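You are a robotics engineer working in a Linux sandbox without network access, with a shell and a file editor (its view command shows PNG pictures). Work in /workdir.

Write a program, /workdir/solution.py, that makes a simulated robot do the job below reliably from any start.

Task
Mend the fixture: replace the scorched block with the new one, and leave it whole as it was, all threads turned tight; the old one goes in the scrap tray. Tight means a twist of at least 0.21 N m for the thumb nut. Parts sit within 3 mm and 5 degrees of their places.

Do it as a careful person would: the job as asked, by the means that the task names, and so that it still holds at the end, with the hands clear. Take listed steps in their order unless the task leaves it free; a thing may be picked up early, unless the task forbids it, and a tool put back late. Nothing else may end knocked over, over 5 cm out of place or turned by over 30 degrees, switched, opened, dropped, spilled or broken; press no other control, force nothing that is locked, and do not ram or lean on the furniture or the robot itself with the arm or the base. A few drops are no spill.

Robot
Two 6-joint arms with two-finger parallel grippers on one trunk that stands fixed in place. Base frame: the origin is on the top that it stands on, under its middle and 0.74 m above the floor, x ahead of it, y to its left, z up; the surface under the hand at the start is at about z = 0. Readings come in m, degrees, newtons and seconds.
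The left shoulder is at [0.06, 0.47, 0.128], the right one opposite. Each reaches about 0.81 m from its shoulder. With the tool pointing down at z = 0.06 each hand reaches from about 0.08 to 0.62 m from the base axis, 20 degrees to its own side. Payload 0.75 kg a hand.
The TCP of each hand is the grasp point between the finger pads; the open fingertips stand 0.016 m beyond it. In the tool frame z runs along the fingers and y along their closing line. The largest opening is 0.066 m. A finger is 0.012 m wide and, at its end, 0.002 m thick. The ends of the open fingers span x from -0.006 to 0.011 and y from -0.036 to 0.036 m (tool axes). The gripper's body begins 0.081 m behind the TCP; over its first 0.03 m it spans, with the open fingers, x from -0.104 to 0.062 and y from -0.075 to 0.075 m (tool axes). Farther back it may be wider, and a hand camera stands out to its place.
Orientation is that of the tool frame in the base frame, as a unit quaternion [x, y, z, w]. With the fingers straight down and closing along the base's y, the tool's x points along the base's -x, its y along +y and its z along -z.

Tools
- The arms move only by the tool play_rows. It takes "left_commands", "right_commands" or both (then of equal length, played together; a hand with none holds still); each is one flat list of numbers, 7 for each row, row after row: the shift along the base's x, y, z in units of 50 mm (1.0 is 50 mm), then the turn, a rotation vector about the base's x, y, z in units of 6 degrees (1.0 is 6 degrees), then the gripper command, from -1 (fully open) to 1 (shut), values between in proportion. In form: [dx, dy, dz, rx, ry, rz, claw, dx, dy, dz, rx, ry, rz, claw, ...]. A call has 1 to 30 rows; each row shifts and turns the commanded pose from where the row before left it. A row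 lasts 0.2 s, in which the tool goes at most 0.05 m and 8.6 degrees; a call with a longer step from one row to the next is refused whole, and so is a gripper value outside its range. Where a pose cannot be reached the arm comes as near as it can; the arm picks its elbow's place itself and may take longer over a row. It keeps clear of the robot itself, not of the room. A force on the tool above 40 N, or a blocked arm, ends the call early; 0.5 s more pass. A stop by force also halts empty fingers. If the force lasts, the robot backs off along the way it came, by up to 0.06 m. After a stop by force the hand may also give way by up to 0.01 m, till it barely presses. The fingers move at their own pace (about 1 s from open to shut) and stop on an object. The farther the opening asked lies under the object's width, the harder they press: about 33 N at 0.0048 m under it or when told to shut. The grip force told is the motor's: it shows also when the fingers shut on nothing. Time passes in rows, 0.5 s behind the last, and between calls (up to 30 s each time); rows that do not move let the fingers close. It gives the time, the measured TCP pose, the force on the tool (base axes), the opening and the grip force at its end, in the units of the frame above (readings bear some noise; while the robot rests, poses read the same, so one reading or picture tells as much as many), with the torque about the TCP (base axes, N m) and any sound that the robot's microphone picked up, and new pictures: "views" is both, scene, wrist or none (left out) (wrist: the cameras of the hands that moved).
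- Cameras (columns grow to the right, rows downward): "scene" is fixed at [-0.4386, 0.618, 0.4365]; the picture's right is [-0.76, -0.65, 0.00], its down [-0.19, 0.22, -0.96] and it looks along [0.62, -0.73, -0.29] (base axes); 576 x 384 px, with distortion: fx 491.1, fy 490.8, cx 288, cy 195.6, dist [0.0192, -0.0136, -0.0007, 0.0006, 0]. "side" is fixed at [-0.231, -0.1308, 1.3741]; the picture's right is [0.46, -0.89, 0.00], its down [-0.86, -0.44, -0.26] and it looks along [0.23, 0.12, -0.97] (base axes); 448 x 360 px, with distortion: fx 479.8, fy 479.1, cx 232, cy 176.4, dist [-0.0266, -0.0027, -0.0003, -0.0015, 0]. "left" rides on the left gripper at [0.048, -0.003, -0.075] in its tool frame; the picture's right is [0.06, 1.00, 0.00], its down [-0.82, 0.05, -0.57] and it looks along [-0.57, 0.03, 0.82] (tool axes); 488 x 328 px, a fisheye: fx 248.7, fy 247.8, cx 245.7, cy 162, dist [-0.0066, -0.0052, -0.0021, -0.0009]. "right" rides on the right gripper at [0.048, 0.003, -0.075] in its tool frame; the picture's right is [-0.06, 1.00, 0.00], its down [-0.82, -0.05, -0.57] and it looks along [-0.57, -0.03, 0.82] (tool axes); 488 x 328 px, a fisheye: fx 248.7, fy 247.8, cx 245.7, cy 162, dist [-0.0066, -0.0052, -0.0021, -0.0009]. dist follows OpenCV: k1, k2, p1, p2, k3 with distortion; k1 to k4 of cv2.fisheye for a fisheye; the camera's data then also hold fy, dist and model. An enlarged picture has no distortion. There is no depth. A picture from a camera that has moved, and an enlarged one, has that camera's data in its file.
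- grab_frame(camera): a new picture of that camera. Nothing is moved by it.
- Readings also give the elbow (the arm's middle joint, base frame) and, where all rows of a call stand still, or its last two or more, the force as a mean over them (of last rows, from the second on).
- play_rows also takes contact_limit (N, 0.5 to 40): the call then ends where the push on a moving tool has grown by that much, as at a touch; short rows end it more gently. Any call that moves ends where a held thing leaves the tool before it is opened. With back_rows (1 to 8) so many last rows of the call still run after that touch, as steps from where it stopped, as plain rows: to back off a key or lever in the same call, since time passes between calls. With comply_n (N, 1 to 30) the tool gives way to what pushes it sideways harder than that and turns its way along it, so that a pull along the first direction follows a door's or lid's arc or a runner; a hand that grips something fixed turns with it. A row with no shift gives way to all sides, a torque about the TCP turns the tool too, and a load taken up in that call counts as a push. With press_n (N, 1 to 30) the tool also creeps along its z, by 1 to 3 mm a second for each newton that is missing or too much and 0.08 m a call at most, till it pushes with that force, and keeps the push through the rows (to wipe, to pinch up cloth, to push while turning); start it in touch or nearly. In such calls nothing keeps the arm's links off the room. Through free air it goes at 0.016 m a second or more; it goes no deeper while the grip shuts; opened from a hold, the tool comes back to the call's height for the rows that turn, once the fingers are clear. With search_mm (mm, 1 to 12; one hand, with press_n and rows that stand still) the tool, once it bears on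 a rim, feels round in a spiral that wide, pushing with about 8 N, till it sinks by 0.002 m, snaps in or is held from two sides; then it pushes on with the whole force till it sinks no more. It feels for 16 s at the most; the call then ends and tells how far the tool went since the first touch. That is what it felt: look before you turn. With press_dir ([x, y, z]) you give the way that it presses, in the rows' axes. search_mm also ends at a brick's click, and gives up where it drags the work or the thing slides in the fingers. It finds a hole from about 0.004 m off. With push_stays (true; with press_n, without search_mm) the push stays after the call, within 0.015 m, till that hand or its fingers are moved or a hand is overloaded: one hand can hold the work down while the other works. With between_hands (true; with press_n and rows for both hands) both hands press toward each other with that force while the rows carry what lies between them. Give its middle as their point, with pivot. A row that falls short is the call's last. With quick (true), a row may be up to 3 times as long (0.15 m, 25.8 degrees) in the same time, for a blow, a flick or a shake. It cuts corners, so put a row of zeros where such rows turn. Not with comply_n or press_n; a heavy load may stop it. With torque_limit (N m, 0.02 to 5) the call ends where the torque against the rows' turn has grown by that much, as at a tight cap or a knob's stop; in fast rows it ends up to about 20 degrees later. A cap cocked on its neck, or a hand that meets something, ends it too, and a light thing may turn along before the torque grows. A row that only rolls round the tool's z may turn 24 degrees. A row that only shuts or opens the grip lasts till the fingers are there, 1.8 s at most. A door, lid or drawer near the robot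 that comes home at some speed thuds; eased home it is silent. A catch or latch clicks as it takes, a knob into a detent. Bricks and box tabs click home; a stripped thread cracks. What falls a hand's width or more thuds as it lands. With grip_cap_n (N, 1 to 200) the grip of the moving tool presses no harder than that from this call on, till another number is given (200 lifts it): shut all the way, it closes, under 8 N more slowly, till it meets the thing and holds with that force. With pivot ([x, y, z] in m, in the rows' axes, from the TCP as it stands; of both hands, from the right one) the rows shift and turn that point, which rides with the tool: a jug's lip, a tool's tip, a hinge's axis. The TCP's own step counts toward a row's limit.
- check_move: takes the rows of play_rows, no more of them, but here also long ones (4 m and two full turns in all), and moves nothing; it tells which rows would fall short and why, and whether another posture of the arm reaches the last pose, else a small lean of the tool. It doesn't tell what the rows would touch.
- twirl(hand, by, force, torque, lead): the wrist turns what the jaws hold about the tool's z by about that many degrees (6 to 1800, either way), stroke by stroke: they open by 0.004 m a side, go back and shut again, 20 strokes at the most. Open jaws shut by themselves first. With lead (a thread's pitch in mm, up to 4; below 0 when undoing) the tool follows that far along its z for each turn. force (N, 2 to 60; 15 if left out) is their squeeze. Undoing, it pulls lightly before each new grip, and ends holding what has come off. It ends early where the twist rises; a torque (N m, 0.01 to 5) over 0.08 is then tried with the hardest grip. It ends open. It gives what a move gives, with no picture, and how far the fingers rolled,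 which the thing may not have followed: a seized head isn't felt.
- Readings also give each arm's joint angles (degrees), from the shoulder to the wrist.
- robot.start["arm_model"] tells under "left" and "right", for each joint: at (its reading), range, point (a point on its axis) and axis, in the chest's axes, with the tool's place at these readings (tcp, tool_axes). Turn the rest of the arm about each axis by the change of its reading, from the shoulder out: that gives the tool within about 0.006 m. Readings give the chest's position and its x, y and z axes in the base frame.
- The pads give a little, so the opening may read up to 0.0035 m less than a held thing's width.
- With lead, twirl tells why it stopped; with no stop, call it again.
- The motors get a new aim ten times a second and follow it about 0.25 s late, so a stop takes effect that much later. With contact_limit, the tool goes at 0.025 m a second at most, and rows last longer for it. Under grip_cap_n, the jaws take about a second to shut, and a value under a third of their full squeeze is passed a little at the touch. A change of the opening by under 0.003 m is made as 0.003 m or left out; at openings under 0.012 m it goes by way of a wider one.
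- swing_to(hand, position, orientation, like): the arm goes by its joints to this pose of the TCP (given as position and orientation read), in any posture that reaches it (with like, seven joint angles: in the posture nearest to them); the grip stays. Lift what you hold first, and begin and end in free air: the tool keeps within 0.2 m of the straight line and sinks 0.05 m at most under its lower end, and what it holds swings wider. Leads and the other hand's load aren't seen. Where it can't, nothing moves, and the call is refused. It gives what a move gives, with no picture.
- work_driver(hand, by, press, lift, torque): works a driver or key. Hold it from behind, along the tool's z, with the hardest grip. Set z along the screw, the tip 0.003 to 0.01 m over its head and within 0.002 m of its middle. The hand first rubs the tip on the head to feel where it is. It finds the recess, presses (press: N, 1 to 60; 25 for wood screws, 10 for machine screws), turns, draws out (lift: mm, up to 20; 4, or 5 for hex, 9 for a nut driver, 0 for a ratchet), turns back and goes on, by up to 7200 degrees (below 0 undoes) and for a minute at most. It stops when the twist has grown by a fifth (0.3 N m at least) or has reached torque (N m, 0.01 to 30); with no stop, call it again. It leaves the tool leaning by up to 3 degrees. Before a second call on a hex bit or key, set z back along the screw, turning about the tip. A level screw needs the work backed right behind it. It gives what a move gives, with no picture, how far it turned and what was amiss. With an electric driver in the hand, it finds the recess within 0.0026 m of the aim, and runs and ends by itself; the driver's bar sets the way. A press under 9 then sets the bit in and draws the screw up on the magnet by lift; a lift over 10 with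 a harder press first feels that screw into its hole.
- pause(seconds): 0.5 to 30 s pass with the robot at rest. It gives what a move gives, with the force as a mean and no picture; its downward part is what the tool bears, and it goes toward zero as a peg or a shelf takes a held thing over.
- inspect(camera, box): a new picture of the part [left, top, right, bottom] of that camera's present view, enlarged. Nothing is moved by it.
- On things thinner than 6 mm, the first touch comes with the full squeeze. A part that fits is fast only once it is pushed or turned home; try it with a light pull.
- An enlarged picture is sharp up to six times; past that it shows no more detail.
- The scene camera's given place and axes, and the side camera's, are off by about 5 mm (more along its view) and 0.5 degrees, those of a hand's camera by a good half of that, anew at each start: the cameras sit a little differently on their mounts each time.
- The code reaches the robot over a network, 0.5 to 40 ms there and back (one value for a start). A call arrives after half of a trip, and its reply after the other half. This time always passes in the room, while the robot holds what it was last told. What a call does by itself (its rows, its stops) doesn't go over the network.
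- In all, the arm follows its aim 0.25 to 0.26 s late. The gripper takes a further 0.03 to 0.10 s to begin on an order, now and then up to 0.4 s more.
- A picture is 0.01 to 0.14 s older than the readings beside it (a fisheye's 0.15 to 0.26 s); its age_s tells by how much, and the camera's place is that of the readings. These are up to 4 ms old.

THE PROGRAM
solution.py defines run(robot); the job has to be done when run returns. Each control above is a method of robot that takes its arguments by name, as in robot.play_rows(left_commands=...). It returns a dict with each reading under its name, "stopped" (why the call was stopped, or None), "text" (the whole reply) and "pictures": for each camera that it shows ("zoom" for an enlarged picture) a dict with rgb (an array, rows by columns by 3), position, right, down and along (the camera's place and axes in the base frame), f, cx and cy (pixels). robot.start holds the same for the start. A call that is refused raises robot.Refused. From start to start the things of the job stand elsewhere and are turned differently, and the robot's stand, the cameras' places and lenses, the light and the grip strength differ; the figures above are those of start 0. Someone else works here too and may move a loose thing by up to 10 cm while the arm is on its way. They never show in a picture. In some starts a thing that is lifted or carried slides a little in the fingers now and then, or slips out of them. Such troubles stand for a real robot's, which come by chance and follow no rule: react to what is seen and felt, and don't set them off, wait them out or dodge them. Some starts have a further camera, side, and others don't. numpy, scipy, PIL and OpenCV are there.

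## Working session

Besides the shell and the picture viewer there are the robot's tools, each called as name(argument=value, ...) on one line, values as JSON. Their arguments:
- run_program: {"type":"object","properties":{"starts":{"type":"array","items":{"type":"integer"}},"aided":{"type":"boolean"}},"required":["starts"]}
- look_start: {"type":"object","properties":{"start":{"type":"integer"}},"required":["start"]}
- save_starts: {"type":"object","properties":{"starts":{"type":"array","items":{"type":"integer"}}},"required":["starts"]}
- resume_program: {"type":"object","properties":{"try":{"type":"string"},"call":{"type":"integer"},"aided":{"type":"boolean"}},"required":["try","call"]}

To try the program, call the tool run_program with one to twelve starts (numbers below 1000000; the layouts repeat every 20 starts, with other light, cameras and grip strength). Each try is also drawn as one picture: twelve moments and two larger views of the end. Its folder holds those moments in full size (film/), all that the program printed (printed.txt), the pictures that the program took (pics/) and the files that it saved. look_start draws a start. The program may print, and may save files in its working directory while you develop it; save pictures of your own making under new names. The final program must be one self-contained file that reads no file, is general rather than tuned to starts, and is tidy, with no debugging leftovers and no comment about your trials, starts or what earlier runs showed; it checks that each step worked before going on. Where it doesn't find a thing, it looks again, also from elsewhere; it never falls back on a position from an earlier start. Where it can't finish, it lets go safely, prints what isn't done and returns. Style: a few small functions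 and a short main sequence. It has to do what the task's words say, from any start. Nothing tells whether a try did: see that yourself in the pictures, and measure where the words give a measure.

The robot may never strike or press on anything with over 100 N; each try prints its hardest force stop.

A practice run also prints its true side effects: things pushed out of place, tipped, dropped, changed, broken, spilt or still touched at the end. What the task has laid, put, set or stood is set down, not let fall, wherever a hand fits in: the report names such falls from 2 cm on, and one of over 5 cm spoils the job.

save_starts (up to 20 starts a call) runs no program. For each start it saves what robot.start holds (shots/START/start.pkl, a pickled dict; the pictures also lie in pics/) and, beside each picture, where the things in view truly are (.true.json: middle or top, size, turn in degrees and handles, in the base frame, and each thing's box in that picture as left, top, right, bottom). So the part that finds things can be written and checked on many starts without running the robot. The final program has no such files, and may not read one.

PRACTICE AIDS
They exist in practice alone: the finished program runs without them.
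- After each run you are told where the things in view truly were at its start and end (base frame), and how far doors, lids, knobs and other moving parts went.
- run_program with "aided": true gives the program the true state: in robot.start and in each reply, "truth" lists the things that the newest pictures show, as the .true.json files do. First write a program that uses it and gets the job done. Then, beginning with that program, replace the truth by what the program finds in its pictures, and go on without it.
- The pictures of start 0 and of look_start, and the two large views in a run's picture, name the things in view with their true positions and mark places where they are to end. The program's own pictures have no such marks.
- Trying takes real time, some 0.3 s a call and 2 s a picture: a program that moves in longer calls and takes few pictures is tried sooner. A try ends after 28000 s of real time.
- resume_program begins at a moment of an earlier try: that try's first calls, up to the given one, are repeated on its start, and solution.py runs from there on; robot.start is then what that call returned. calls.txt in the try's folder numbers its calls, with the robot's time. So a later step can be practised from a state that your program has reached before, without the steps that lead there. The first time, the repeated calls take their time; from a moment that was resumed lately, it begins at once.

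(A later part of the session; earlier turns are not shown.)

```bash
cd /workdir; cat p/a_geo.py p/b_model.py; grep -v truth runs/016_start327/out.txt | tail -45 | cut -c1-170
```

```text
"""Mend the test fixture: strip it, swap the scorched block for the new one, build it up again.

The motors' readings are only roughly true. So each hand works out where it is, and where the
parts are, by fitting a model of the parts to the edges that its own camera sees.
Poses are 4 x 4 matrices in metres; the shapes of the parts are given in millimetres.
"""
from contextlib import suppress
from functools import lru_cache
from itertools import product

import cv2
import numpy as np
from numpy.linalg import inv, norm, solve
from scipy.spatial import ConvexHull
from scipy.spatial.transform import Rotation

MM, FAR = 1e-3, 1e3


class Mishap(Exception):
    """A step has not worked."""


# ---------------------------------------------------------------- poses

def pose(place=(0, 0, 0), axes=np.eye(3)):
    T = np.eye(4)
    T[:3, 3], T[:3, :3] = place, axes
    return T


def turn(vector):
    return cv2.Rodrigues(np.asarray(vector, float))[0]


def yaw(degrees):
    return turn([0, 0, np.radians(degrees)])


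def pitch(degrees):
    return turn([np.radians(degrees), 0, 0])


def heading(T):
    return np.degrees(np.arctan2(T[1, 0], T[0, 0]))


def raised(T, by):
    return pose([0, 0, by]) @ T


def at_height(T, z):
    return raised(T, z - T[2, 3])


def backed(T, by):
    return T @ pose([0, 0, -by])


def slant(cosine):
    return np.degrees(np.arccos(np.clip(cosine, -1, 1)))


def flat(T):
    """The same pose, standing level on the table."""
    return pose([T[0, 3], T[1, 3], 0], yaw(heading(T)))


def gap(A, B):
    """The shift and the rotation vector that lead from pose A to pose B."""
    return np.r_[B[:3, 3] - A[:3, 3], Rotation.from_matrix(B[:3, :3] @ A[:3, :3].T).as_rotvec()]


def nudge(d, pivot):
    """The motion that turns by d[3:] about the pivot and shifts by d[:3]."""
    R = turn(d[3:])
    return pose(pivot + d[:3] - R @ pivot, R)


def spread(across, up, tilt, twist):
    """How unsure a pose is, from millimetres and degrees."""
    return np.r_[np.array([across, across, up]) * MM, np.radians([tilt, tilt, twist])] + 1e-6


def carry(T, points):
    return points @ T[:3, :3].T + T[:3, 3]


def unit(v):
    return v / (norm(v, axis=-1, keepdims=True) + 1e-12)


def first(items):
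    return items[0]


def grid(xs, ys):
    return np.stack(np.meshgrid(xs, ys, [0.]), -1).reshape(-1, 3)


# ---------------------------------------------------------------- the parts

class Solid:
    """A convex body of one colour. Its marks lie along its edges, 1 mm apart: each holds its
    place, the step to the next one and, unless it looks blurred, the normals of the two faces."""

    def __init__(self, corners, colour, blurred=False):
        P = np.array(corners, float) * MM
        hull = ConvexHull(P)
        faces = hull.equations
        self.colour = np.array(colour, float)
        self.planes = faces[np.unique(faces.round(5), axis=0, return_index=True)[1]]
        self.middle = P.mean(0)
        self.radius = norm(P - self.middle, axis=1).max()
        marks = []
        for (i, k), j in np.ndenumerate(hull.neighbors):
            if j > i and faces[i, :3] @ faces[j, :3] < .9999:
                a, b = P[np.delete(hull.simplices[i], k)]
                n = int(np.ceil(norm(b - a) / MM))
                marks += [[a + (b - a) * (m + .5) / n, (b - a) / n, *faces[[i, j], :3] * (not blurred)]
                          for m in range(n)]
        self.marks = np.array(marks)


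def box(hx, hy, z0, z1, colour, x=0, y=0, bevel=0):
    cuts = np.unique(bevel * (1 - np.eye(3)), axis=0)
    return Solid([(x + i * (hx - a), y + j * (hy - b), z) for a, b, c in cuts
                  for i in SIDES for j in SIDES for z in (z0 + c, z1 - c)], colour)


def disc(r, z0, z1, colour, x=0, y=0, top=None, lean=0):
    angles = np.linspace(0, 2 * np.pi, 6 if r < 2 else 40 if 6 < r < 20 else 20, endpoint=False)
    return Solid([(middle + q * np.cos(a), y + q * np.sin(a), z)
                  for middle, q, z in ((x, r, z0), (x + lean, top or r, z1)) for a in angles], colour, r < 2)


def pin_block(colour, pins):
    return [box(22.8, 34.8, 0, 21.8, colour)] + [disc(1.8, 21.8, 31, pins, x, y, top=.8)
                                                 for x in (-10, 0, 10) for y in range(-22, 23, 11)]


def printed(y0, y1, z0, z1, colour, proud=1):
    """A patch on the leaflet's sloping face."""
    return Solid([(.728 * z - 96.5 - x, y, z) for x in (0, proud) for y in (y0, y1) for z in (z0, z1)], colour)


def both(half):
    return half(-1) + half(1)


SIDES = (-1, 1)
TABLE, DARK, STEEL, WHITE = (160, 161, 162), (88, 88, 92), (165, 162, 158), (200, 196, 192)
GREEN, RED, GREY, UNKNOWN = (126, 166, 130), (180, 85, 85), (145, 145, 140), (np.nan,) * 3
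POST, POST_TOP, RIM = 68, 139.7, 52.5
SHAPES = {
    "fixture": [box(64.8, 99.8, 0, 42, (122, 144, 153), bevel=4.9),
                box(60.7, 95.7, 42, 45, (120, 118, 115))] + both(lambda s: [
                    box(14.7, 12, 0, 3, (175, 170, 168), y=s * 109.5),
                    disc(4.3, 3, 5, DARK, y=s * 111.9),
                    box(29, 1.85, 45, RIM, DARK, y=s * 39.15),
                    box(1.85, 41, 45, RIM, DARK, x=s * 27.15),
                    disc(8.9, 45, 67, STEEL, y=s * POST),
                    disc(4, 67, 118, UNKNOWN, y=s * POST),
                    disc(4, 118, 138, STEEL, y=s * POST),
                    disc(4, 138, POST_TOP, STEEL, y=s * POST, top=3)]),
    "scorched block": pin_block((122, 92, 80), (70, 62, 60)),
    "new block": pin_block((212, 204, 180), (180, 165, 125)),
    "plate": both(lambda s: [box(6.8, 52.1, 0, 8, GREEN, x=s * 21.2),
                             box(16, 28.5, 0, 8, GREEN, y=s * 55.5),
                             box(20, 2.7, 8, 12, DARK, y=s * 49.4),
                             disc(5, -.02, 8.02, (65, 95, 70), y=s * POST)]),
    "sleeve": [disc(9.95, 0, 30, (72, 104, 165)), disc(5.2, -.02, 30.02, (30, 42, 76))],
    "bridge": [box(18, 84, 24, 36, WHITE)] + both(lambda s: [
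        disc(2.5, 0, 24, DARK, 11, s * 37, top=4),
        disc(2.5, 0, 24, DARK, -11, s * 37, top=4),
        disc(5, 23.98, 36.02, (110, 110, 108), y=s * POST)]),
    "collar": [disc(12.5, 0, 9, (210, 202, 197)), disc(4.5, -.02, 9.02, (100, 98, 92))],
    "nut": [disc(15.5, 5, 17, DARK), disc(9.3, 0, 5, (205, 178, 110)),
            disc(5.2, 16, 17.02, (45, 45, 45)), disc(3.8, -.02, 1, (45, 45, 45))],
    "tray": [box(62, 85, 0, 4, RED)] + both(lambda s: [box(1.5, 85, 0, 45, RED, x=s * 61),
                                                       box(62.5, 1.5, 0, 45, RED, y=s * 83.5)]),
    "leaflet": [Solid([(x, y, z) for y in (-215, 215) for x, z in ((-102, 0), (102, 0), (102, 275))], UNKNOWN)],
    "robot": [disc(48, 0, 40, UNKNOWN), disc(38, 40, 85, UNKNOWN), disc(24, 70, 470, UNKNOWN, lean=-200)]
    + both(lambda s: [disc(105, 0, 25, UNKNOWN, 60, s * 470), disc(58, 25, 170, UNKNOWN, 60, s * 470),
                      box(80, 45, 0, 35, UNKNOWN, -60, s * 470), box(100, 300, -1, 1, UNKNOWN, -260, s * 300)]),
}
LEAFLET_FACE = [printed(-210, 210, 3, 255, (205, 198, 194), .5), printed(-154, -46, 12, 65, DARK),
                printed(64, 145, 15, 53, DARK), printed(109, 202, 156, 201, DARK),
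                printed(-70, 205, 230, 245, GREY)] + [
    printed(y - 30, y + 30, z - 18, z + 18, GREY)
    for y, z in ((52, 170), (-51, 177), (-155, 172), (156, 98), (53, 98), (-51, 98))]
# The fingers as the camera sees them.
FINGERS = {s: [
    Solid([(x, s * y, 16) for x in (-2.3, 7.7) for y in (0, 1.5)]
          + [(x, s * y, -44) for x in (-24.8, 19.3) for y in (6.2, 28.3)], (55, 55, 55)),
    Solid([(x, s * y, z) for x, inner, z in ((27, 9, -25), (10, 17, -16), (30, 5, -70), (-40, 5, -70))
           for y in (inner, 60)] + [(-26, s * 6, -44), (-26, s * 60, -30)], UNKNOWN)] for s in SIDES}
# The width between the fingers, the TCP's height over the part's foot, and the height of
# that foot when the part first meets the posts or the rim of the pocket.
HANDLING = {"scorched block": (46, 26, RIM), "new block": (46, 26, RIM), "plate": (56, 17, POST_TOP),
            "sleeve": (20, 21, POST_TOP), "bridge": (36, 30, POST_TOP - 24),
            "collar": (25, 17.5, POST_TOP), "nut": (31, 18.5, POST_TOP)}
# How else than upright a part may lie.
ON_END, OVERTURNED, ON_SIDE = pitch(90), pitch(180), turn([0, np.pi / 2, 0])
LIES = {"scorched block": (ON_END, OVERTURNED, ON_SIDE), "new block": (ON_END, OVERTURNED, ON_SIDE),
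        "plate": (OVERTURNED,), "bridge": (OVERTURNED, ON_SIDE),
        "sleeve": (ON_END,), "collar": (ON_END,), "nut": (ON_END, OVERTURNED)}
# The fixture's parts from the bottom up, with the y and z of their seats.
STACK = [("scorched block", 0, 45), ("plate", 0, 67), ("sleeve", -POST, 75), ("sleeve", POST, 75),
         ("bridge", 0, 81), ("collar", POST, 117), ("collar", -POST, 117),
         ("nut", -POST, 126), ("nut", POST, 126)]
# The length of a nut's way on its thread, the wrist's sweep to either side, and the way per stroke.
THREAD, SWEEP, LEAD = 8 * MM, 155, 1.25 * MM * 310 / 360
SOFT, SWING = 4, 1.35  # in a grip of so many newtons a long part swings down by about so many radians
TIGHT = .36  # N m as read: the 0.21 asked for, the wrist's own friction and a margin


@lru_cache
def hand_points(opening):
    """Points all over the hand, in the tool's frame, when it is open that wide."""
    def layer(x0, x1, y0, y1, z, n):
        return grid(np.linspace(x0, x1, n), np.linspace(y0, y1, n)) + [0, 0, z]
    inner = opening / MM / 2
    jaws = [layer(-3 - 36 * u, 8 + 22 * u, s * inner, s * (inner + 2 + 40 * u), 16 - 97 * u, 4)
            for s in SIDES for u in np.linspace(0, 1, 12)]
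    palm = [layer(x0, x1, -y, y, z, n) for x0, x1, y in ((-39, 33, 75), (-104, 62, 28)) for z, n in ((-79, 14), (-145, 5))]
    return np.vstack(jaws + palm + [layer(-60, 60, -50, 50, z, 3) for z in (-200, -260)]) * MM


class Part:
    """A thing of the job: T is where it is believed to be, seat where it belongs.
    While it is lost, T is None and last is the place to begin the search at."""

    def __init__(self, name, seat=None, mounted=False):
        self.name, self.seat, self.mounted = name, seat, mounted
        self.T, self.last, self.berth = seat if mounted else None, None, None
        self.solids = SHAPES[name]
        self.points = np.vstack([solid.marks[::4, 0] for solid in self.solids])
        self.size = np.abs(self.points).max(0)
        self.middle = self.solids[0].middle * [0, 0, 1]
        self.round, self.long = name in ("sleeve", "collar", "nut"), name in ("plate", "bridge")
        self.lies = [np.eye(3), *LIES.get(name, ())]
        self.symmetries = [yaw(a) @ pitch(b) for a in range(0, 360, 15 if self.round else 180)
                           for b in ((0, 180) if name in ("sleeve", "collar") else (0,))]
        self.width, self.hold, self.entry = np.array(HANDLING.get(name, (0, 0, 0))) * MM
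        self.thickness = np.ptp(self.solids[0].marks[:, 0, 2])

    def posed(self, middle, axes):
        """The part's pose when its middle is at that place."""
        return pose(middle - axes @ self.middle, axes)

    def foot(self, T):
        """The height of the part's lowest point."""
        return carry(T, self.points)[:, 2].min()

    def lose(self):
        if self.T is not None:
            self.last = carry(self.T, self.middle)
        self.T, self.mounted = None, False


def bodies(parts, but=None):
    return [(part.solids, part.T) for part in parts if part.T is not None and part is not but]


  92   144  measure nut 0.84 moved [-0.3 -2.4 -0.7] [ 0.5 -0.1  0. ] at [223.2  27.4 157.1]
  92   144    grasp [-2.5 -0.2 19.2] [-0.5 -0.1] 0.0298
  93   144  chosen left 0.025 [140.3 122.6  19.2] lean 0 heading 89 refused 0
  94   147    glide [-51.   56.9   0.5] miss [-0.5  0.5 -1. ] z 175.9 F [2.7, -6.7, 1.0]
  94   147 DROP nut 0.61 [172.   87.2 175.9]
  95   148 TEXT heard: thud
  95   148    glide [-31.7  35.5   1.3] miss [ 0.6 -2.2 -0.7] z 176.5 F [1.4, -5.3, 1.0]
  97   151 MISHAP practice drop
  97   151 ===== mishap left nut
 102   155  chosen left -15.000 [173.3 165.6 339.4] lean 14 heading 90 refused 10
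 104   157    glide [ 32.4  45.5 162.7] miss [-0.6  2.1  0.3] z 339.7 F [-1.1, 2.2, -3.8]
 106   158  identify nut match 0.30 gain 0 [207.1  67.8 170.5] tilt 0 from [140.6 117.9 168.3]
 108   161    glide [0. 0. 0.] miss [0.2 0.  0.6] z 340.5 F [0.4, -0.6, 0.1]
 110   162    spot 0.35 [ 72. 138.  11.]
 112   163  identify nut match 0.81 gain 532 [ 67.6 133.9  11.9] tilt 0 from [ 72. 138.  11.]
 112   163    spot 0.32 [258.  74.  11.]
 114   166  identify nut match 0.35 gain 55 [277.6  44.1  -4.9] tilt 179 from [258.  74.  11.]
 114   166    spot 0.19 [192.  76.  11.]
 116   169  identify nut match 0.31 gain 93 [226.   71.7 -13.4] tilt 90 from [192.  76.  11.]
 117   169  chosen left 0.000 [ 67.6 148.9 191.9] lean 0 heading 90 refused 0
 119   173    glide [-105.5  -18.9 -148.9] miss [-0.8 -1.3 -1.1] z 190.8 F [0.7, 0.3, 2.8]
 121   174  identify nut match 0.69 gain 531 [ 64.6 131.4  11.2] tilt 179 from [ 67.6 133.9  11.9]
 122   174  chosen left -1.157 [ 65.2 128.8  22.1] lean 0 heading 101 refused 0
 124   178    glide [ -1.5 -19.3 -16.6] miss [-0.1 -0.6 -0.7] z 173.4 F [-0.5, 4.5, -1.0]
 126   181    glide [  1.7   1.4 -71.2] miss [ 0.1 -0.3  0.8] z 102.8 F [0.0, -0.5, 2.1]
 128   182  measure nut 0.85 moved [-0.1 -0.8 -2.1] [-0.1  0.1 -0. ] at [ 64.6 130.5  20.1]
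 129   183    glide [ -0.2  -0.6 -57.6] miss [ 0.  -0.2 -1. ] z 44.0 F [1.0, 1.9, 0.6]
 131   184  measure nut 0.76 moved [-0.2  0.  -1.4] [0.1 0.  0. ] at [ 64.4 130.5  18.7]
 132   186    glide [ -0.3   0.2 -25.1] miss [-0.3 -0.7  0.1] z 18.7 F [0.2, -0.8, 2.6]
 134   189    glide [  0.    0.  156.6] miss [ 0.8  1.  -0.1] z 175.0 F [0.8, 0.3, -2.9]
 134   189 MISHAP there is no room for the nut
 134   189 ===== mishap left nut
 135   189 MISHAP there is no room for the nut
 135   189 ===== mishap left nut
 136   189 MISHAP there is no room for the nut
 136   189 ===== mishap left nut
 137   189 MISHAP there is no room for the nut
 137   189 ===== mishap left nut
 138   189 MISHAP there is no room for the nut
 138   189 ===== mishap left nut
 139   189 MISHAP there is no room for the nut
 139   189 ===== mishap left nut
 140   189 RESULT FAILED nut
 140   189 FAILED there is no room for the nut
 142   208    glide [105.  221.7 125. ] miss [ 1.9 -0.1 -2. ] z 298.0 F [0.2, 0.5, -2.8]
```

```bash
cd /workdir; for s in 320 322 323 328 326; do echo == $s; grep -v -e truth -e glide -e ' look ' -e stroke -e '  grasp' runs/016_start$s/out.txt | awk '/DROP/{p=1} p' | grep -v -e spot | cut -c1-150 | head -70; done | cut -c1-140 | head -230
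```

```text
== 320
  89   143 DROP nut 0.73 [133.3 192.8 174.3]
  90   144 TEXT heard: thud
  92   147 MISHAP practice drop
  92   147 ===== mishap left nut
  97   151  chosen left 0.000 [118.8 244.7 347.8] lean 0 heading 90 refused 0
 101   154  identify nut match 0.30 gain 0 [113.2 167.3 170.7] tilt 89 from [118.8 229.7 167.8]
 107   159  identify nut match 0.00 gain 0 [219.9  92.5  12. ] tilt 0 from [198. 128.  11.]
 109   162  identify nut match 0.23 gain 18 [11.2 55.1 21.2] tilt 0 from [14. 80. 11.]
 111   164  identify nut match 0.00 gain -28 [169.7  87.3  40.2] tilt 6 from [172.7 103.9  54.7]
 117   170  identify nut match 0.00 gain -5 [200.7  96.9   4.9] tilt 0 from [198. 132.  11.]
 119   173  identify nut match 0.55 gain 72 [175.5  73.5  45.1] tilt 27 from [171.   99.1  55.8]
 121   175  identify nut match 0.23 gain 7 [27.2  5.2 -6.7] tilt 179 from [64. 18. 11.]
 127   181  identify nut match 0.32 gain 81 [175.6 115.3 -11.2] tilt 0 from [198. 130.  11.]
 129   184  identify nut match 0.21 gain 86 [163.6 116.  -10.6] tilt 179 from [140. 126.  11.]
 131   186  identify nut match 0.00 gain 20 [178.6  62.7  48.7] tilt 90 from [170.5 105.1  54.2]
 137   192  identify nut match 0.00 gain 0 [216.9  96.3   5.2] tilt 0 from [204. 124.  11.]
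 139   194  identify nut match 0.07 gain 125 [227.6 -45.5  14.4] tilt 25 from [242. -36.  11.]
 141   197  identify nut match 0.25 gain 16 [182.7  82.8  60.2] tilt 120 from [186.7  94.4  55.1]
 147   203  identify nut match 0.00 gain -101 [186.9  74.5  65.7] tilt 0 from [197.4  74.4  56. ]
 149   206  identify nut match 0.87 gain 298 [-4.3 67.6 16.6] tilt 90 from [20. 70. 11.]
 151   209  identify nut match 0.00 gain 0 [204.9 148.4  31.4] tilt 0 from [204. 124.  11.]
 152   209  chosen left 0.000 [ -4.3  82.6 196.6] lean 0 heading 90 refused 0
 156   214  identify nut match 0.59 gain 165 [-5.7 70.1 22.1] tilt 87 from [-4.3 67.6 16.6]
 158   214  chosen left -1.973 [-4.6 73.3 25.4] lean 13 heading -111 refused 1
 164   228  measure nut 0.65 moved [ 1.7 -1.  -2.2] [-0.1 -0.2 -0.7] at [-14.2  73.   19.5]
 167   230  measure nut 0.68 moved [ 1.  -0.  -1.7] [0. 0. 0.] at [-13.3  72.9  17.8]
 173   236 MISHAP the fingers have missed the nut
 173   236 ===== mishap left nut
 179   242  chosen left -4.000 [-12.7  80.4 198.2] lean 0 heading 130 refused 0
 183   248  identify nut match 0.56 gain 142 [-0.8 67.1 15.6] tilt 90 from [-3.1 68.9 18.2]
 189   254  identify nut match 0.21 gain 88 [155.2  63.9  50. ] tilt 81 from [142.   81.5  52.9]
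 191   257  identify nut match 0.59 gain 182 [-0.9 67.4 15.8] tilt 90 from [18. 64. 11.]
 193   260  identify nut match 0.40 gain 175 [ 3.1 65.1 -4.5] tilt 90 from [-4. 72. 11.]
 195   260  chosen left -12.000 [ 12.1  59.9 195.8] lean 0 heading -29 refused 1
 201   272  identify nut match 0.21 gain 6 [-12.8  74.8 -58. ] tilt 1 from [-0.9 67.4 15.8]
 207   281  identify nut match 0.00 gain 0 [201.6  84.1   6. ] tilt 89 from [200. 128.  11.]
 209   284  identify nut match 0.23 gain 0 [30.2 29.7 47. ] tilt 0 from [64. 20. 11.]
 211   286  identify nut match 0.30 gain 28 [178.7  72.   62.5] tilt 89 from [172.5 103.5  53. ]
 217   292  identify nut match 0.39 gain 143 [205.1 103.3  -5. ] tilt 121 from [200. 130.  11.]
 219   295  identify nut match 0.17 gain 55 [153.6  60.8  44.8] tilt 0 from [169.8 106.   54.1]
 221   297  identify nut match 0.17 gain 61 [166.1 115.3  -9.5] tilt 179 from [138. 128.  11.]
 227   303  identify nut match 0.00 gain 0 [207.2  98.3   7.8] tilt 0 from [204. 126.  11.]
 229   306  identify nut match 0.10 gain 26 [179.5  83.9  62.3] tilt 0 from [186.5  93.5  55. ]
 231   309  identify nut match 0.06 gain 126 [230.  -29.4  10.6] tilt 90 from [244. -40.  11.]
 237   314  identify nut match 0.00 gain -54 [188.1  72.   67. ] tilt 0 from [198.6  73.4  56. ]
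 239   317  identify nut match 0.00 gain 0 [197.2 143.3  17.5] tilt 0 from [206. 124.  11.]
 241   320  identify nut match 0.00 gain 0 [ 143.1 -217.5  -20.8] tilt 90 from [ 176. -222.   11.]
 247   326  identify nut match 0.24 gain 27 [214.7 106.6   8.4] tilt 0 from [194. 130.  11.]
 249   329  identify nut match 0.39 gain 65 [169.5 128.4   0.4] tilt 90 from [126. 130.  11.]
 251   332  identify nut match 0.09 gain -122 [ 6.  70.9 -0.2] tilt 104 from [16. 78. 11.]
 257   339  identify nut match 0.00 gain 0 [600.  192.8  14. ] tilt 0 from [598. 230.  11.]
 259   342  identify nut match 0.00 gain 3 [223.7  82.8  -3.7] tilt 0 from [208. 126.  11.]
 261   344  identify nut match 0.24 gain 158 [194.6 301.7  -4.5] tilt 179 from [214. 316.  11.]
 262   349 MISHAP the left arm has fallen short
 262   349 ===== mishap left nut
 266   351  chosen left -15.000 [ 30.1  50.7 194.8] lean 14 heading 89 refused 1
 270   356  identify nut match 0.68 gain 187 [-0.5 66.7 15.7] tilt 90 from [-3.1 68.9 18.2]
 271   356  chosen left -2.268 [ 0.9 70.1 18.7] lean 18 heading -111 refused 0
 277   370  measure nut 0.60 moved [ 0.9  1.4 -2.1] [-0.  -0.1  0.2] at [-9.8 72.2 13.6]
 280   373  measure nut 0.58 moved [ 0.9 -0.1  0.7] [-0.  -0.   0.4] at [-9.  72.1 14.3]
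 281   374 STOPPED stopped in row 3 (left hand): the force on the tool passed its limit at 47 N (the readings are from after the stop); the 
 281   374 MISHAP stopped in row 3 (left hand): the force on the tool passed its limit at 47 N (the readings are from after the stop); the c
 281   374 ===== mishap left nut
 283   376 TEXT stops so far: 1, the hardest at 47 N
 284   378 TEXT stops so far: 1, the hardest at 47 N
 285   378  chosen left -15.000 [ 47.9  83.1 188.1] lean 14 heading 90 refused 0
 287   385 TEXT stops so far: 1, the hardest at 47 N
 288   386 TEXT stops so far: 1, the hardest at 47 N
 289   386  identify nut match 0.21 gain -12 [ 8.3 43.5 -9.7] tilt 24 from [ 1.3 68.1 14.3]
 291   389 TEXT stops so far: 1, the hardest at 47 N
== 322
  91   144 DROP nut 0.72 [152.5  89.  178.1]
  92   146 TEXT heard: thud
  94   148 MISHAP practice drop
  94   148 ===== mishap left nut
  99   152  chosen left -15.000 [161.7 157.8 340.9] lean 14 heading 90 refused 10
 103   156  identify nut match 0.31 gain 0 [196.2  63.3 168.6] tilt 0 from [129.  110.1 169.7]
 109   160  identify nut match 0.75 gain 812 [-23.   79.3  11.7] tilt 179 from [-12.  74.  11.]
 111   163  identify nut match 0.71 gain 81 [262.7  46.   -2. ] tilt 32 from [240.  74.  11.]
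 113   165  identify nut match 0.00 gain 0 [295.2 128.3   7.8] tilt 0 from [292. 156.  11.]
 114   165  chosen left 0.000 [-23.   94.3 191.7] lean 0 heading 90 refused 0
 118   170  identify nut match 0.66 gain 606 [-27.1  76.2  11.4] tilt 179 from [-23.   79.3  11.7]
 119   170  chosen left -3.238 [-30.2  84.5  25. ] lean 41 heading 110 refused 0
 125   180  measure nut 0.73 moved [-1.7 -0.7 -1.8] [-0.8 -0.2 -0. ] at [-28.8  75.5  20.6]
 128   182  measure nut 0.79 moved [-0.2 -0.5 -1.2] [-0.4 -0.   0. ] at [-29.   74.8  19.4]
 132   187  chosen left 0.020 [159.2 198.6  26.2] lean 42 heading 60 refused 0
 148   205  measure nut 0.59 moved [-3.5  0.7 -2.1] [ 1.4 -0.8  0.5] at [156.6 199.8  15. ]
 152   209  chosen left 0.000 [162.  224.3 194.2] lean 0 heading 90 refused 0
 156   212  identify nut match 0.85 gain 543 [164.3 211.9  18.9] tilt 90 from [162.  209.3  14.2]
 157   212  chosen left -1.172 [163.1 209.7  22.9] lean 0 heading 60 refused 0
 163   221  measure nut 0.88 moved [-0.7 -1.4 -1.7] [-0.3  0.2  0.1] at [158.2 200.9  17.2]
 166   223  measure nut 0.90 moved [-0.3 -0.1 -0.4] [-0.3  0.2 -0.1] at [157.9 200.9  16.7]
 170   228  chosen left 0.020 [170.9 223.5  16.8] lean 42 heading 75 refused 0
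 186   245  measure nut 0.29 moved [ -3.8 -13.4  -1.7] [ 0.1  0.1 -1.4] at [166.3 206.9   6.4]
 190   249  chosen left 0.000 [172.2 243.2 195.5] lean 0 heading 90 refused 0
 194   252  identify nut match 0.88 gain 545 [169.7 216.6  15.2] tilt 0 from [172.2 228.2  15.5]
 195   252  chosen left 0.383 [169.8 216.6  22.7] lean 0 heading 88 refused 0
 201   260  measure nut 0.97 moved [ 0.2 -1.9 -2.1] [-0.2  0.  -0. ] at [169.8 214.8   2.1]
 204   263  measure nut 0.97 moved [-0.4 -0.1 -0.9] [-0.2 -0.   0. ] at [169.4 214.7   1.2]
 209   268  measure nut 0.84 moved [ 0.3  0.2 -1. ] [-0.3 -0.5  0. ] at [170.7 214.5 157.9]
 210   268  chosen left 0.024 [109.8 109.7  19.5] lean 0 heading 90 refused 0
 224   283  measure nut 0.92 moved [-0.5  0.3  1.6] [ 0.1 -0.   0. ] at [109.7 109.    1.7]
 224   283 RESULT ok nut
 225   283 ===== take_off right nut
 285   383  measure nut 0.82 moved [-0.2  0.2 -0.5] [-0.4  0.1  0. ] at [ 213.3 -109.6  157.9]
 286   383  chosen right 0.023 [ 130.2 -270.3   19. ] lean 0 heading -90 refused 0
 287   386 DROP nut 0.49 [ 172.5 -187.5  176.6]
 288   387 TEXT heard: thud
 290   390 MISHAP practice drop
 290   390 ===== mishap right nut
 295   394  chosen right 0.000 [ 138.4 -268.2  349.5] lean 0 heading -90 refused 0
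 299   397  identify nut match 0.15 gain 0 [ 191.8 -263.3  175.2] tilt 0 from [ 138.4 -253.2  169.5]
 305   402  identify nut match 0.98 gain 626 [ 170.8 -191.8   14.3] tilt 0 from [ 172. -192.   11.]
 307   405  identify nut match 0.00 gain 0 [ -73.4 -414.7   14.2] tilt 0 from [ -74. -414.   11.]
 309   407  identify nut match 0.00 gain 0 [ -92.9 -425.7    9.8] tilt 0 from [ -98. -416.   11.]
 310   407  chosen right 0.000 [ 170.8 -206.8  194.3] lean 0 heading -90 refused 0
 314   412  identify nut match 0.86 gain 524 [ 171.4 -193.7   13. ] tilt 0 from [ 170.8 -191.8   14.3]
 315   412  chosen right 0.150 [ 171.4 -193.7   20.5] lean 0 heading -75 refused 0
 321   420  measure nut 1.00 moved [-0.2 -0.7 -0.2] [-0.1  0.4 -0. ] at [ 171.2 -194.5    1.7]
 324   423  measure nut 0.00 moved [0. 0. 0.] [0. 0. 0.] at [ 171.3 -194.5    1.7]
 324   423 MISHAP the nut is not where it was
 324   423 ===== mishap right nut
 328   427  chosen right -4.000 [ 161.7 -205.9  192.7] lean 0 heading -130 refused 0
 332   431  identify nut match 0.77 gain 15 [ 198.3  -74.4 -161.3] tilt 111 from [ 171.3 -194.4   12.7]
 338   435  identify nut match 0.73 gain 266 [ 104.4 -222.5   12.7] tilt 0 from [ 106. -222.   11.]
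 340   439  identify nut match 0.14 gain 22 [ 206.5 -100.2   58.5] tilt 151 from [ 188.2 -113.3   54.2]
 342   441  identify nut match 0.00 gain -102 [194.2 -85.9  36.7] tilt 89 from [170.  -67.9  53.5]
 343   441  chosen right 0.000 [ 104.4 -237.5  192.7] lean 0 heading -90 refused 0
 347   446  identify nut match 0.88 gain 551 [ 104.2 -222.9   12.5] tilt 0 from [ 104.4 -222.5   12.7]
 348   446  chosen right 0.354 [ 104.2 -222.8   20. ] lean 0 heading -96 refused 0
 354   454  measure nut 0.97 moved [ 0.1 -0.4 -0.9] [ 0.   0.1 -0. ] at [ 104.4 -223.4    0.6]
 357   456  measure nut 0.96 moved [ 0.4 -0.5  0.2] [ 0.1 -0.   0. ] at [ 104.8 -223.9    0.8]
 362   462  measure nut 0.89 moved [-0.2 -0.3  0.4] [ 0.4  0.1 -0. ] at [ 104.6 -224.4  158.6]
 363   462  chosen right 0.021 [ 140.3 -269.7   18.1] lean 0 heading -120 refused 0
 377   477  measure nut 0.97 moved [-0.1  0.1  1. ] [-0.3  0.1 -0. ] at [ 140.3 -269.1    1. ]
 377   477 RESULT ok nut
 378   477 ===== take_off right collar
 392   491  measure collar 0.72 moved [-0.1  0.  -1.5] [1.7 0.  0. ] at [ 214.  -108.5  158.3]
 393   491  chosen right 0.018 [ 150.  -209.4   19. ] lean 1 heading -74 refused 0
 408   506  measure collar 0.99 moved [-0.2  0.6 -0.2] [0.3 0.1 0. ] at [ 150.1 -208.6   -0.2]
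 408   506 RESULT ok collar
== 323
  87   141 DROP nut 0.96 [248.3 167.4 175.9]
  88   142 TEXT heard: thud
  90   145 MISHAP practice drop
  90   145 ===== mishap left nut
  95   149  chosen left -15.000 [284.  218.9 340.1] lean 14 heading 90 refused 10
  99   152  identify nut match 0.07 gain 11 [259.5 116.4 170.7] tilt 86 from [251.3 171.2 169. ]
 105   156  identify nut match 0.86 gain 535 [248.7 168.4  12.8] tilt 1 from [250. 168.  11.]
 107   159  identify nut match 0.15 gain 89 [189.5  68.8  67.7] tilt 89 from [197.8  84.1  54.4]
 109   162  identify nut match 0.14 gain 103 [242.2   7.7  -6.3] tilt 98 from [250.  38.  11.]
 110   162  chosen left 0.000 [248.7 183.4 192.8] lean 0 heading 90 refused 0
 114   166  identify nut match 0.86 gain 482 [248.9 166.9  12.4] tilt 0 from [248.7 168.4  12.8]
 115   166  chosen left 0.236 [249.  166.9  19.9] lean 0 heading 101 refused 0
 121   174  measure nut 0.90 moved [-0.2 -0.8 -0.7] [ 0.1 -0.5  0. ] at [248.5 166.1   0.7]
 124   176  measure nut 0.94 moved [-0.   0.  -0.3] [-0.  -0.2  0. ] at [248.4 166.1   0.4]
 129   182  measure nut 0.88 moved [ 0.4 -1.2  0.1] [-0.2 -0.6 -0. ] at [247.  166.3 157.5]
 130   182  chosen left 0.022 [249.7 181.1  18.4] lean 0 heading 105 refused 0
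 144   196  measure nut 0.95 moved [0.4 0.3 0.2] [ 0.1 -0.   0. ] at [250.6 180.5   0.3]
 144   196 RESULT ok nut
 145   196 ===== take_off right nut
 205   295  measure nut 0.89 moved [-0.   0.7  0.4] [-0.3 -0.1 -0. ] at [172.5 -56.7 159.2]
 206   295  chosen right 0.025 [  90.  -150.8   18.2] lean 0 heading -89 refused 0
 207   298 DROP nut 0.68 [ 116.3 -121.1  176. ]
 208   299 TEXT heard: thud
 210   302 MISHAP practice drop
 210   302 ===== mishap right nut
 215   306  chosen right 0.000 [  90.4 -166.   349.2] lean 0 heading -90 refused 0
 219   309  identify nut match 0.14 gain -9 [ 144.1 -135.8  134.5] tilt 159 from [  90.4 -151.   169.2]
 225   314  identify nut match 0.60 gain 397 [ 137.  -116.4   11.4] tilt 179 from [ 136. -114.   11.]
 227   317  identify nut match 0.00 gain 0 [218.9 -68.2  19. ] tilt 0 from [ 206. -102.   11.]
 229   320  identify nut match 0.46 gain 0 [ 29.8 -18.7  37.5] tilt 0 from [ 60. -12.  11.]
 230   320  chosen right 0.000 [ 137.  -131.4  191.4] lean 0 heading -90 refused 0
 234   324  identify nut match 0.60 gain 341 [ 137.6 -115.4    9.8] tilt 179 from [ 137.  -116.4   11.4]
 235   324  chosen right -3.407 [ 136.8 -122.5   24. ] lean 35 heading -96 refused 0
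 241   333  measure nut 0.68 moved [ 0.7 -0.9 -2.1] [ 0.4 -0.3  0. ] at [ 138.4 -116.2   18.8]
 244   335  measure nut 0.76 moved [ 0.4  0.2 -0.6] [ 0.3 -0.1  0. ] at [ 138.8 -115.9   18.1]
 249   341  chosen right 0.019 [  10.4 -238.5   26.3] lean 42 heading -105 refused 0
 264   358  measure nut 0.47 moved [-0.3  6.6  1.6] [-0.3  0.   1.4] at [  10.  -233.2   20.2]
 268   362  chosen right 0.000 [   7.6 -265.2  196.3] lean 0 heading -90 refused 0
 272   365  identify nut match 0.94 gain 518 [   6.7 -247.7   16.3] tilt 89 from [   7.6 -250.2   16.3]
 273   365  chosen right -1.185 [   7.2 -245.2   20.3] lean 1 heading -103 refused 0
 279   373  measure nut 0.95 moved [ 0.2  0.1 -0.2] [ 0.  -0.1 -0.1] at [   9.5 -236.9   16.1]
 282   375  measure nut 0.88 moved [ 0.2  0.1 -0.3] [ 0.2 -0.1 -0. ] at [   9.7 -236.8   15.8]
 286   380  chosen right 0.019 [ 103.5 -160.9   16.8] lean 42 heading -15 refused 0
 302   398  measure nut 0.16 moved [-8.7  2.4 -0.7] [0.1 0.5 0.5] at [  91.  -156.3    7.5]
 306   402  chosen right 0.000 [ 107.6 -175.8  195.5] lean 0 heading -90 refused 0
 310   407  identify nut match 0.81 gain 508 [  93.9 -156.4   13. ] tilt 0 from [ 107.6 -160.8   15.5]
 311   407  chosen right 0.295 [  94.  -156.3   20.5] lean 0 heading -78 refused 0
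 317   415  measure nut 0.97 moved [ 0.3  0.2 -0.7] [ 0.3 -0.1  0. ] at [  94.1 -156.3    1.3]
 320   418  measure nut 0.98 moved [ 0.4 -0.1 -0.5] [ 0.1 -0.2 -0. ] at [  94.5 -156.5    0.9]
 325   424  measure nut 0.96 moved [-0.2  0.5 -0.1] [ 0.6 -0.3  0. ] at [  94.8 -156.1  158.5]
 326   424  chosen right 0.024 [  70.3 -140.3   18.6] lean 0 heading -89 refused 0
 341   439  measure nut 0.97 moved [-0.4  0.2  0.6] [-0.2  0.1  0. ] at [  69.8 -139.1    0.6]
 341   439 RESULT ok nut
 342   439 ===== take_off right collar
 356   453  measure collar 0.75 moved [-0.   0.6 -0.2] [ 2.3 -0.6 -0. ] at [172.5 -56.3 158.4]
 357   453  chosen right 0.023 [  30.2 -199.9   17.7] lean 2 heading -89 refused 0
 373   470  measure collar 0.98 moved [-0.5 -0.2 -0.8] [ 0.3 -0.1 -0. ] at [  29.7 -200.2   -0.8]
 373   470 RESULT ok collar
 374   470 ===== take_off left collar
 390   488  measure collar 0.74 moved [ 0.1 -0.4 -0.8] [-2.1  0.1  0. ] at [172.4  77.8 158.3]
 391   488  chosen left 0.024 [119.8 189.8  18.3] lean 2 heading 75 refused 0
 406   503  measure collar 0.97 moved [ 1.   0.8 -0.6] [-0.3  0.1 -0. ] at [121.6 189.8  -0.6]
 406   503 RESULT ok collar
 407   503 ===== take_off left right bridge
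 421   519  measure bridge 0.93 moved [ 0.4 -0.2  0.3] [-0.5 -0.4  0.1] at [173.2  10.8 156.6]
 422   519  chosen left 0.017 [259.8 379.9  29.8] lean 0 heading 104 refused 0
 423   523 DROP bridge 0.74 [237.3 283.9 187.5]
 424   525 TEXT heard: thud
 426   528 MISHAP practice drop
 426   528 ===== mishap left bridge
== 328
  87   142 DROP nut 0.53 [211.5 231.1 177.1]
  88   144 TEXT heard: thud
  90   147 MISHAP practice drop
  90   147 ===== mishap left nut
  95   151  chosen left 0.000 [244.9 365.  347.3] lean 0 heading 90 refused 0
  99   154  identify nut match 0.03 gain 0 [316.3 312.7 162.5] tilt 0 from [244.9 350.  167.3]
 105   159  identify nut match 0.93 gain 624 [212.5 231.9  13.2] tilt 0 from [212. 232.  11.]
 107   162  identify nut match 0.00 gain -52 [231.2  19.7  30.6] tilt 30 from [244.  30.  11.]
 109   165  identify nut match 0.54 gain 20 [177.6  66.8  49.7] tilt 133 from [177.1  92.4  53.3]
 110   165  chosen left 0.000 [212.5 246.9 193.2] lean 0 heading 90 refused 0
 114   170  identify nut match 0.86 gain 518 [213.1 231.7  13.5] tilt 0 from [212.5 231.9  13.2]
 115   170  chosen left 0.152 [213.2 231.6  21. ] lean 0 heading 11 refused 0
 121   180  measure nut 0.93 moved [-0.6  0.5 -1.1] [0.2 0.2 0. ] at [212.4 232.2   1.4]
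 124   183  measure nut 0.83 moved [ 0.6  0.4 -0.2] [-0.  -0.3 -0. ] at [213.  232.6   1.2]
 130   190  measure nut 0.88 moved [-0.7 -0.1  0. ] [-0.4 -0.7 -0. ] at [212.7 232.1 156.9]
 131   190  chosen left 0.019 [260.2 390.9  18.5] lean 0 heading 90 refused 0
```

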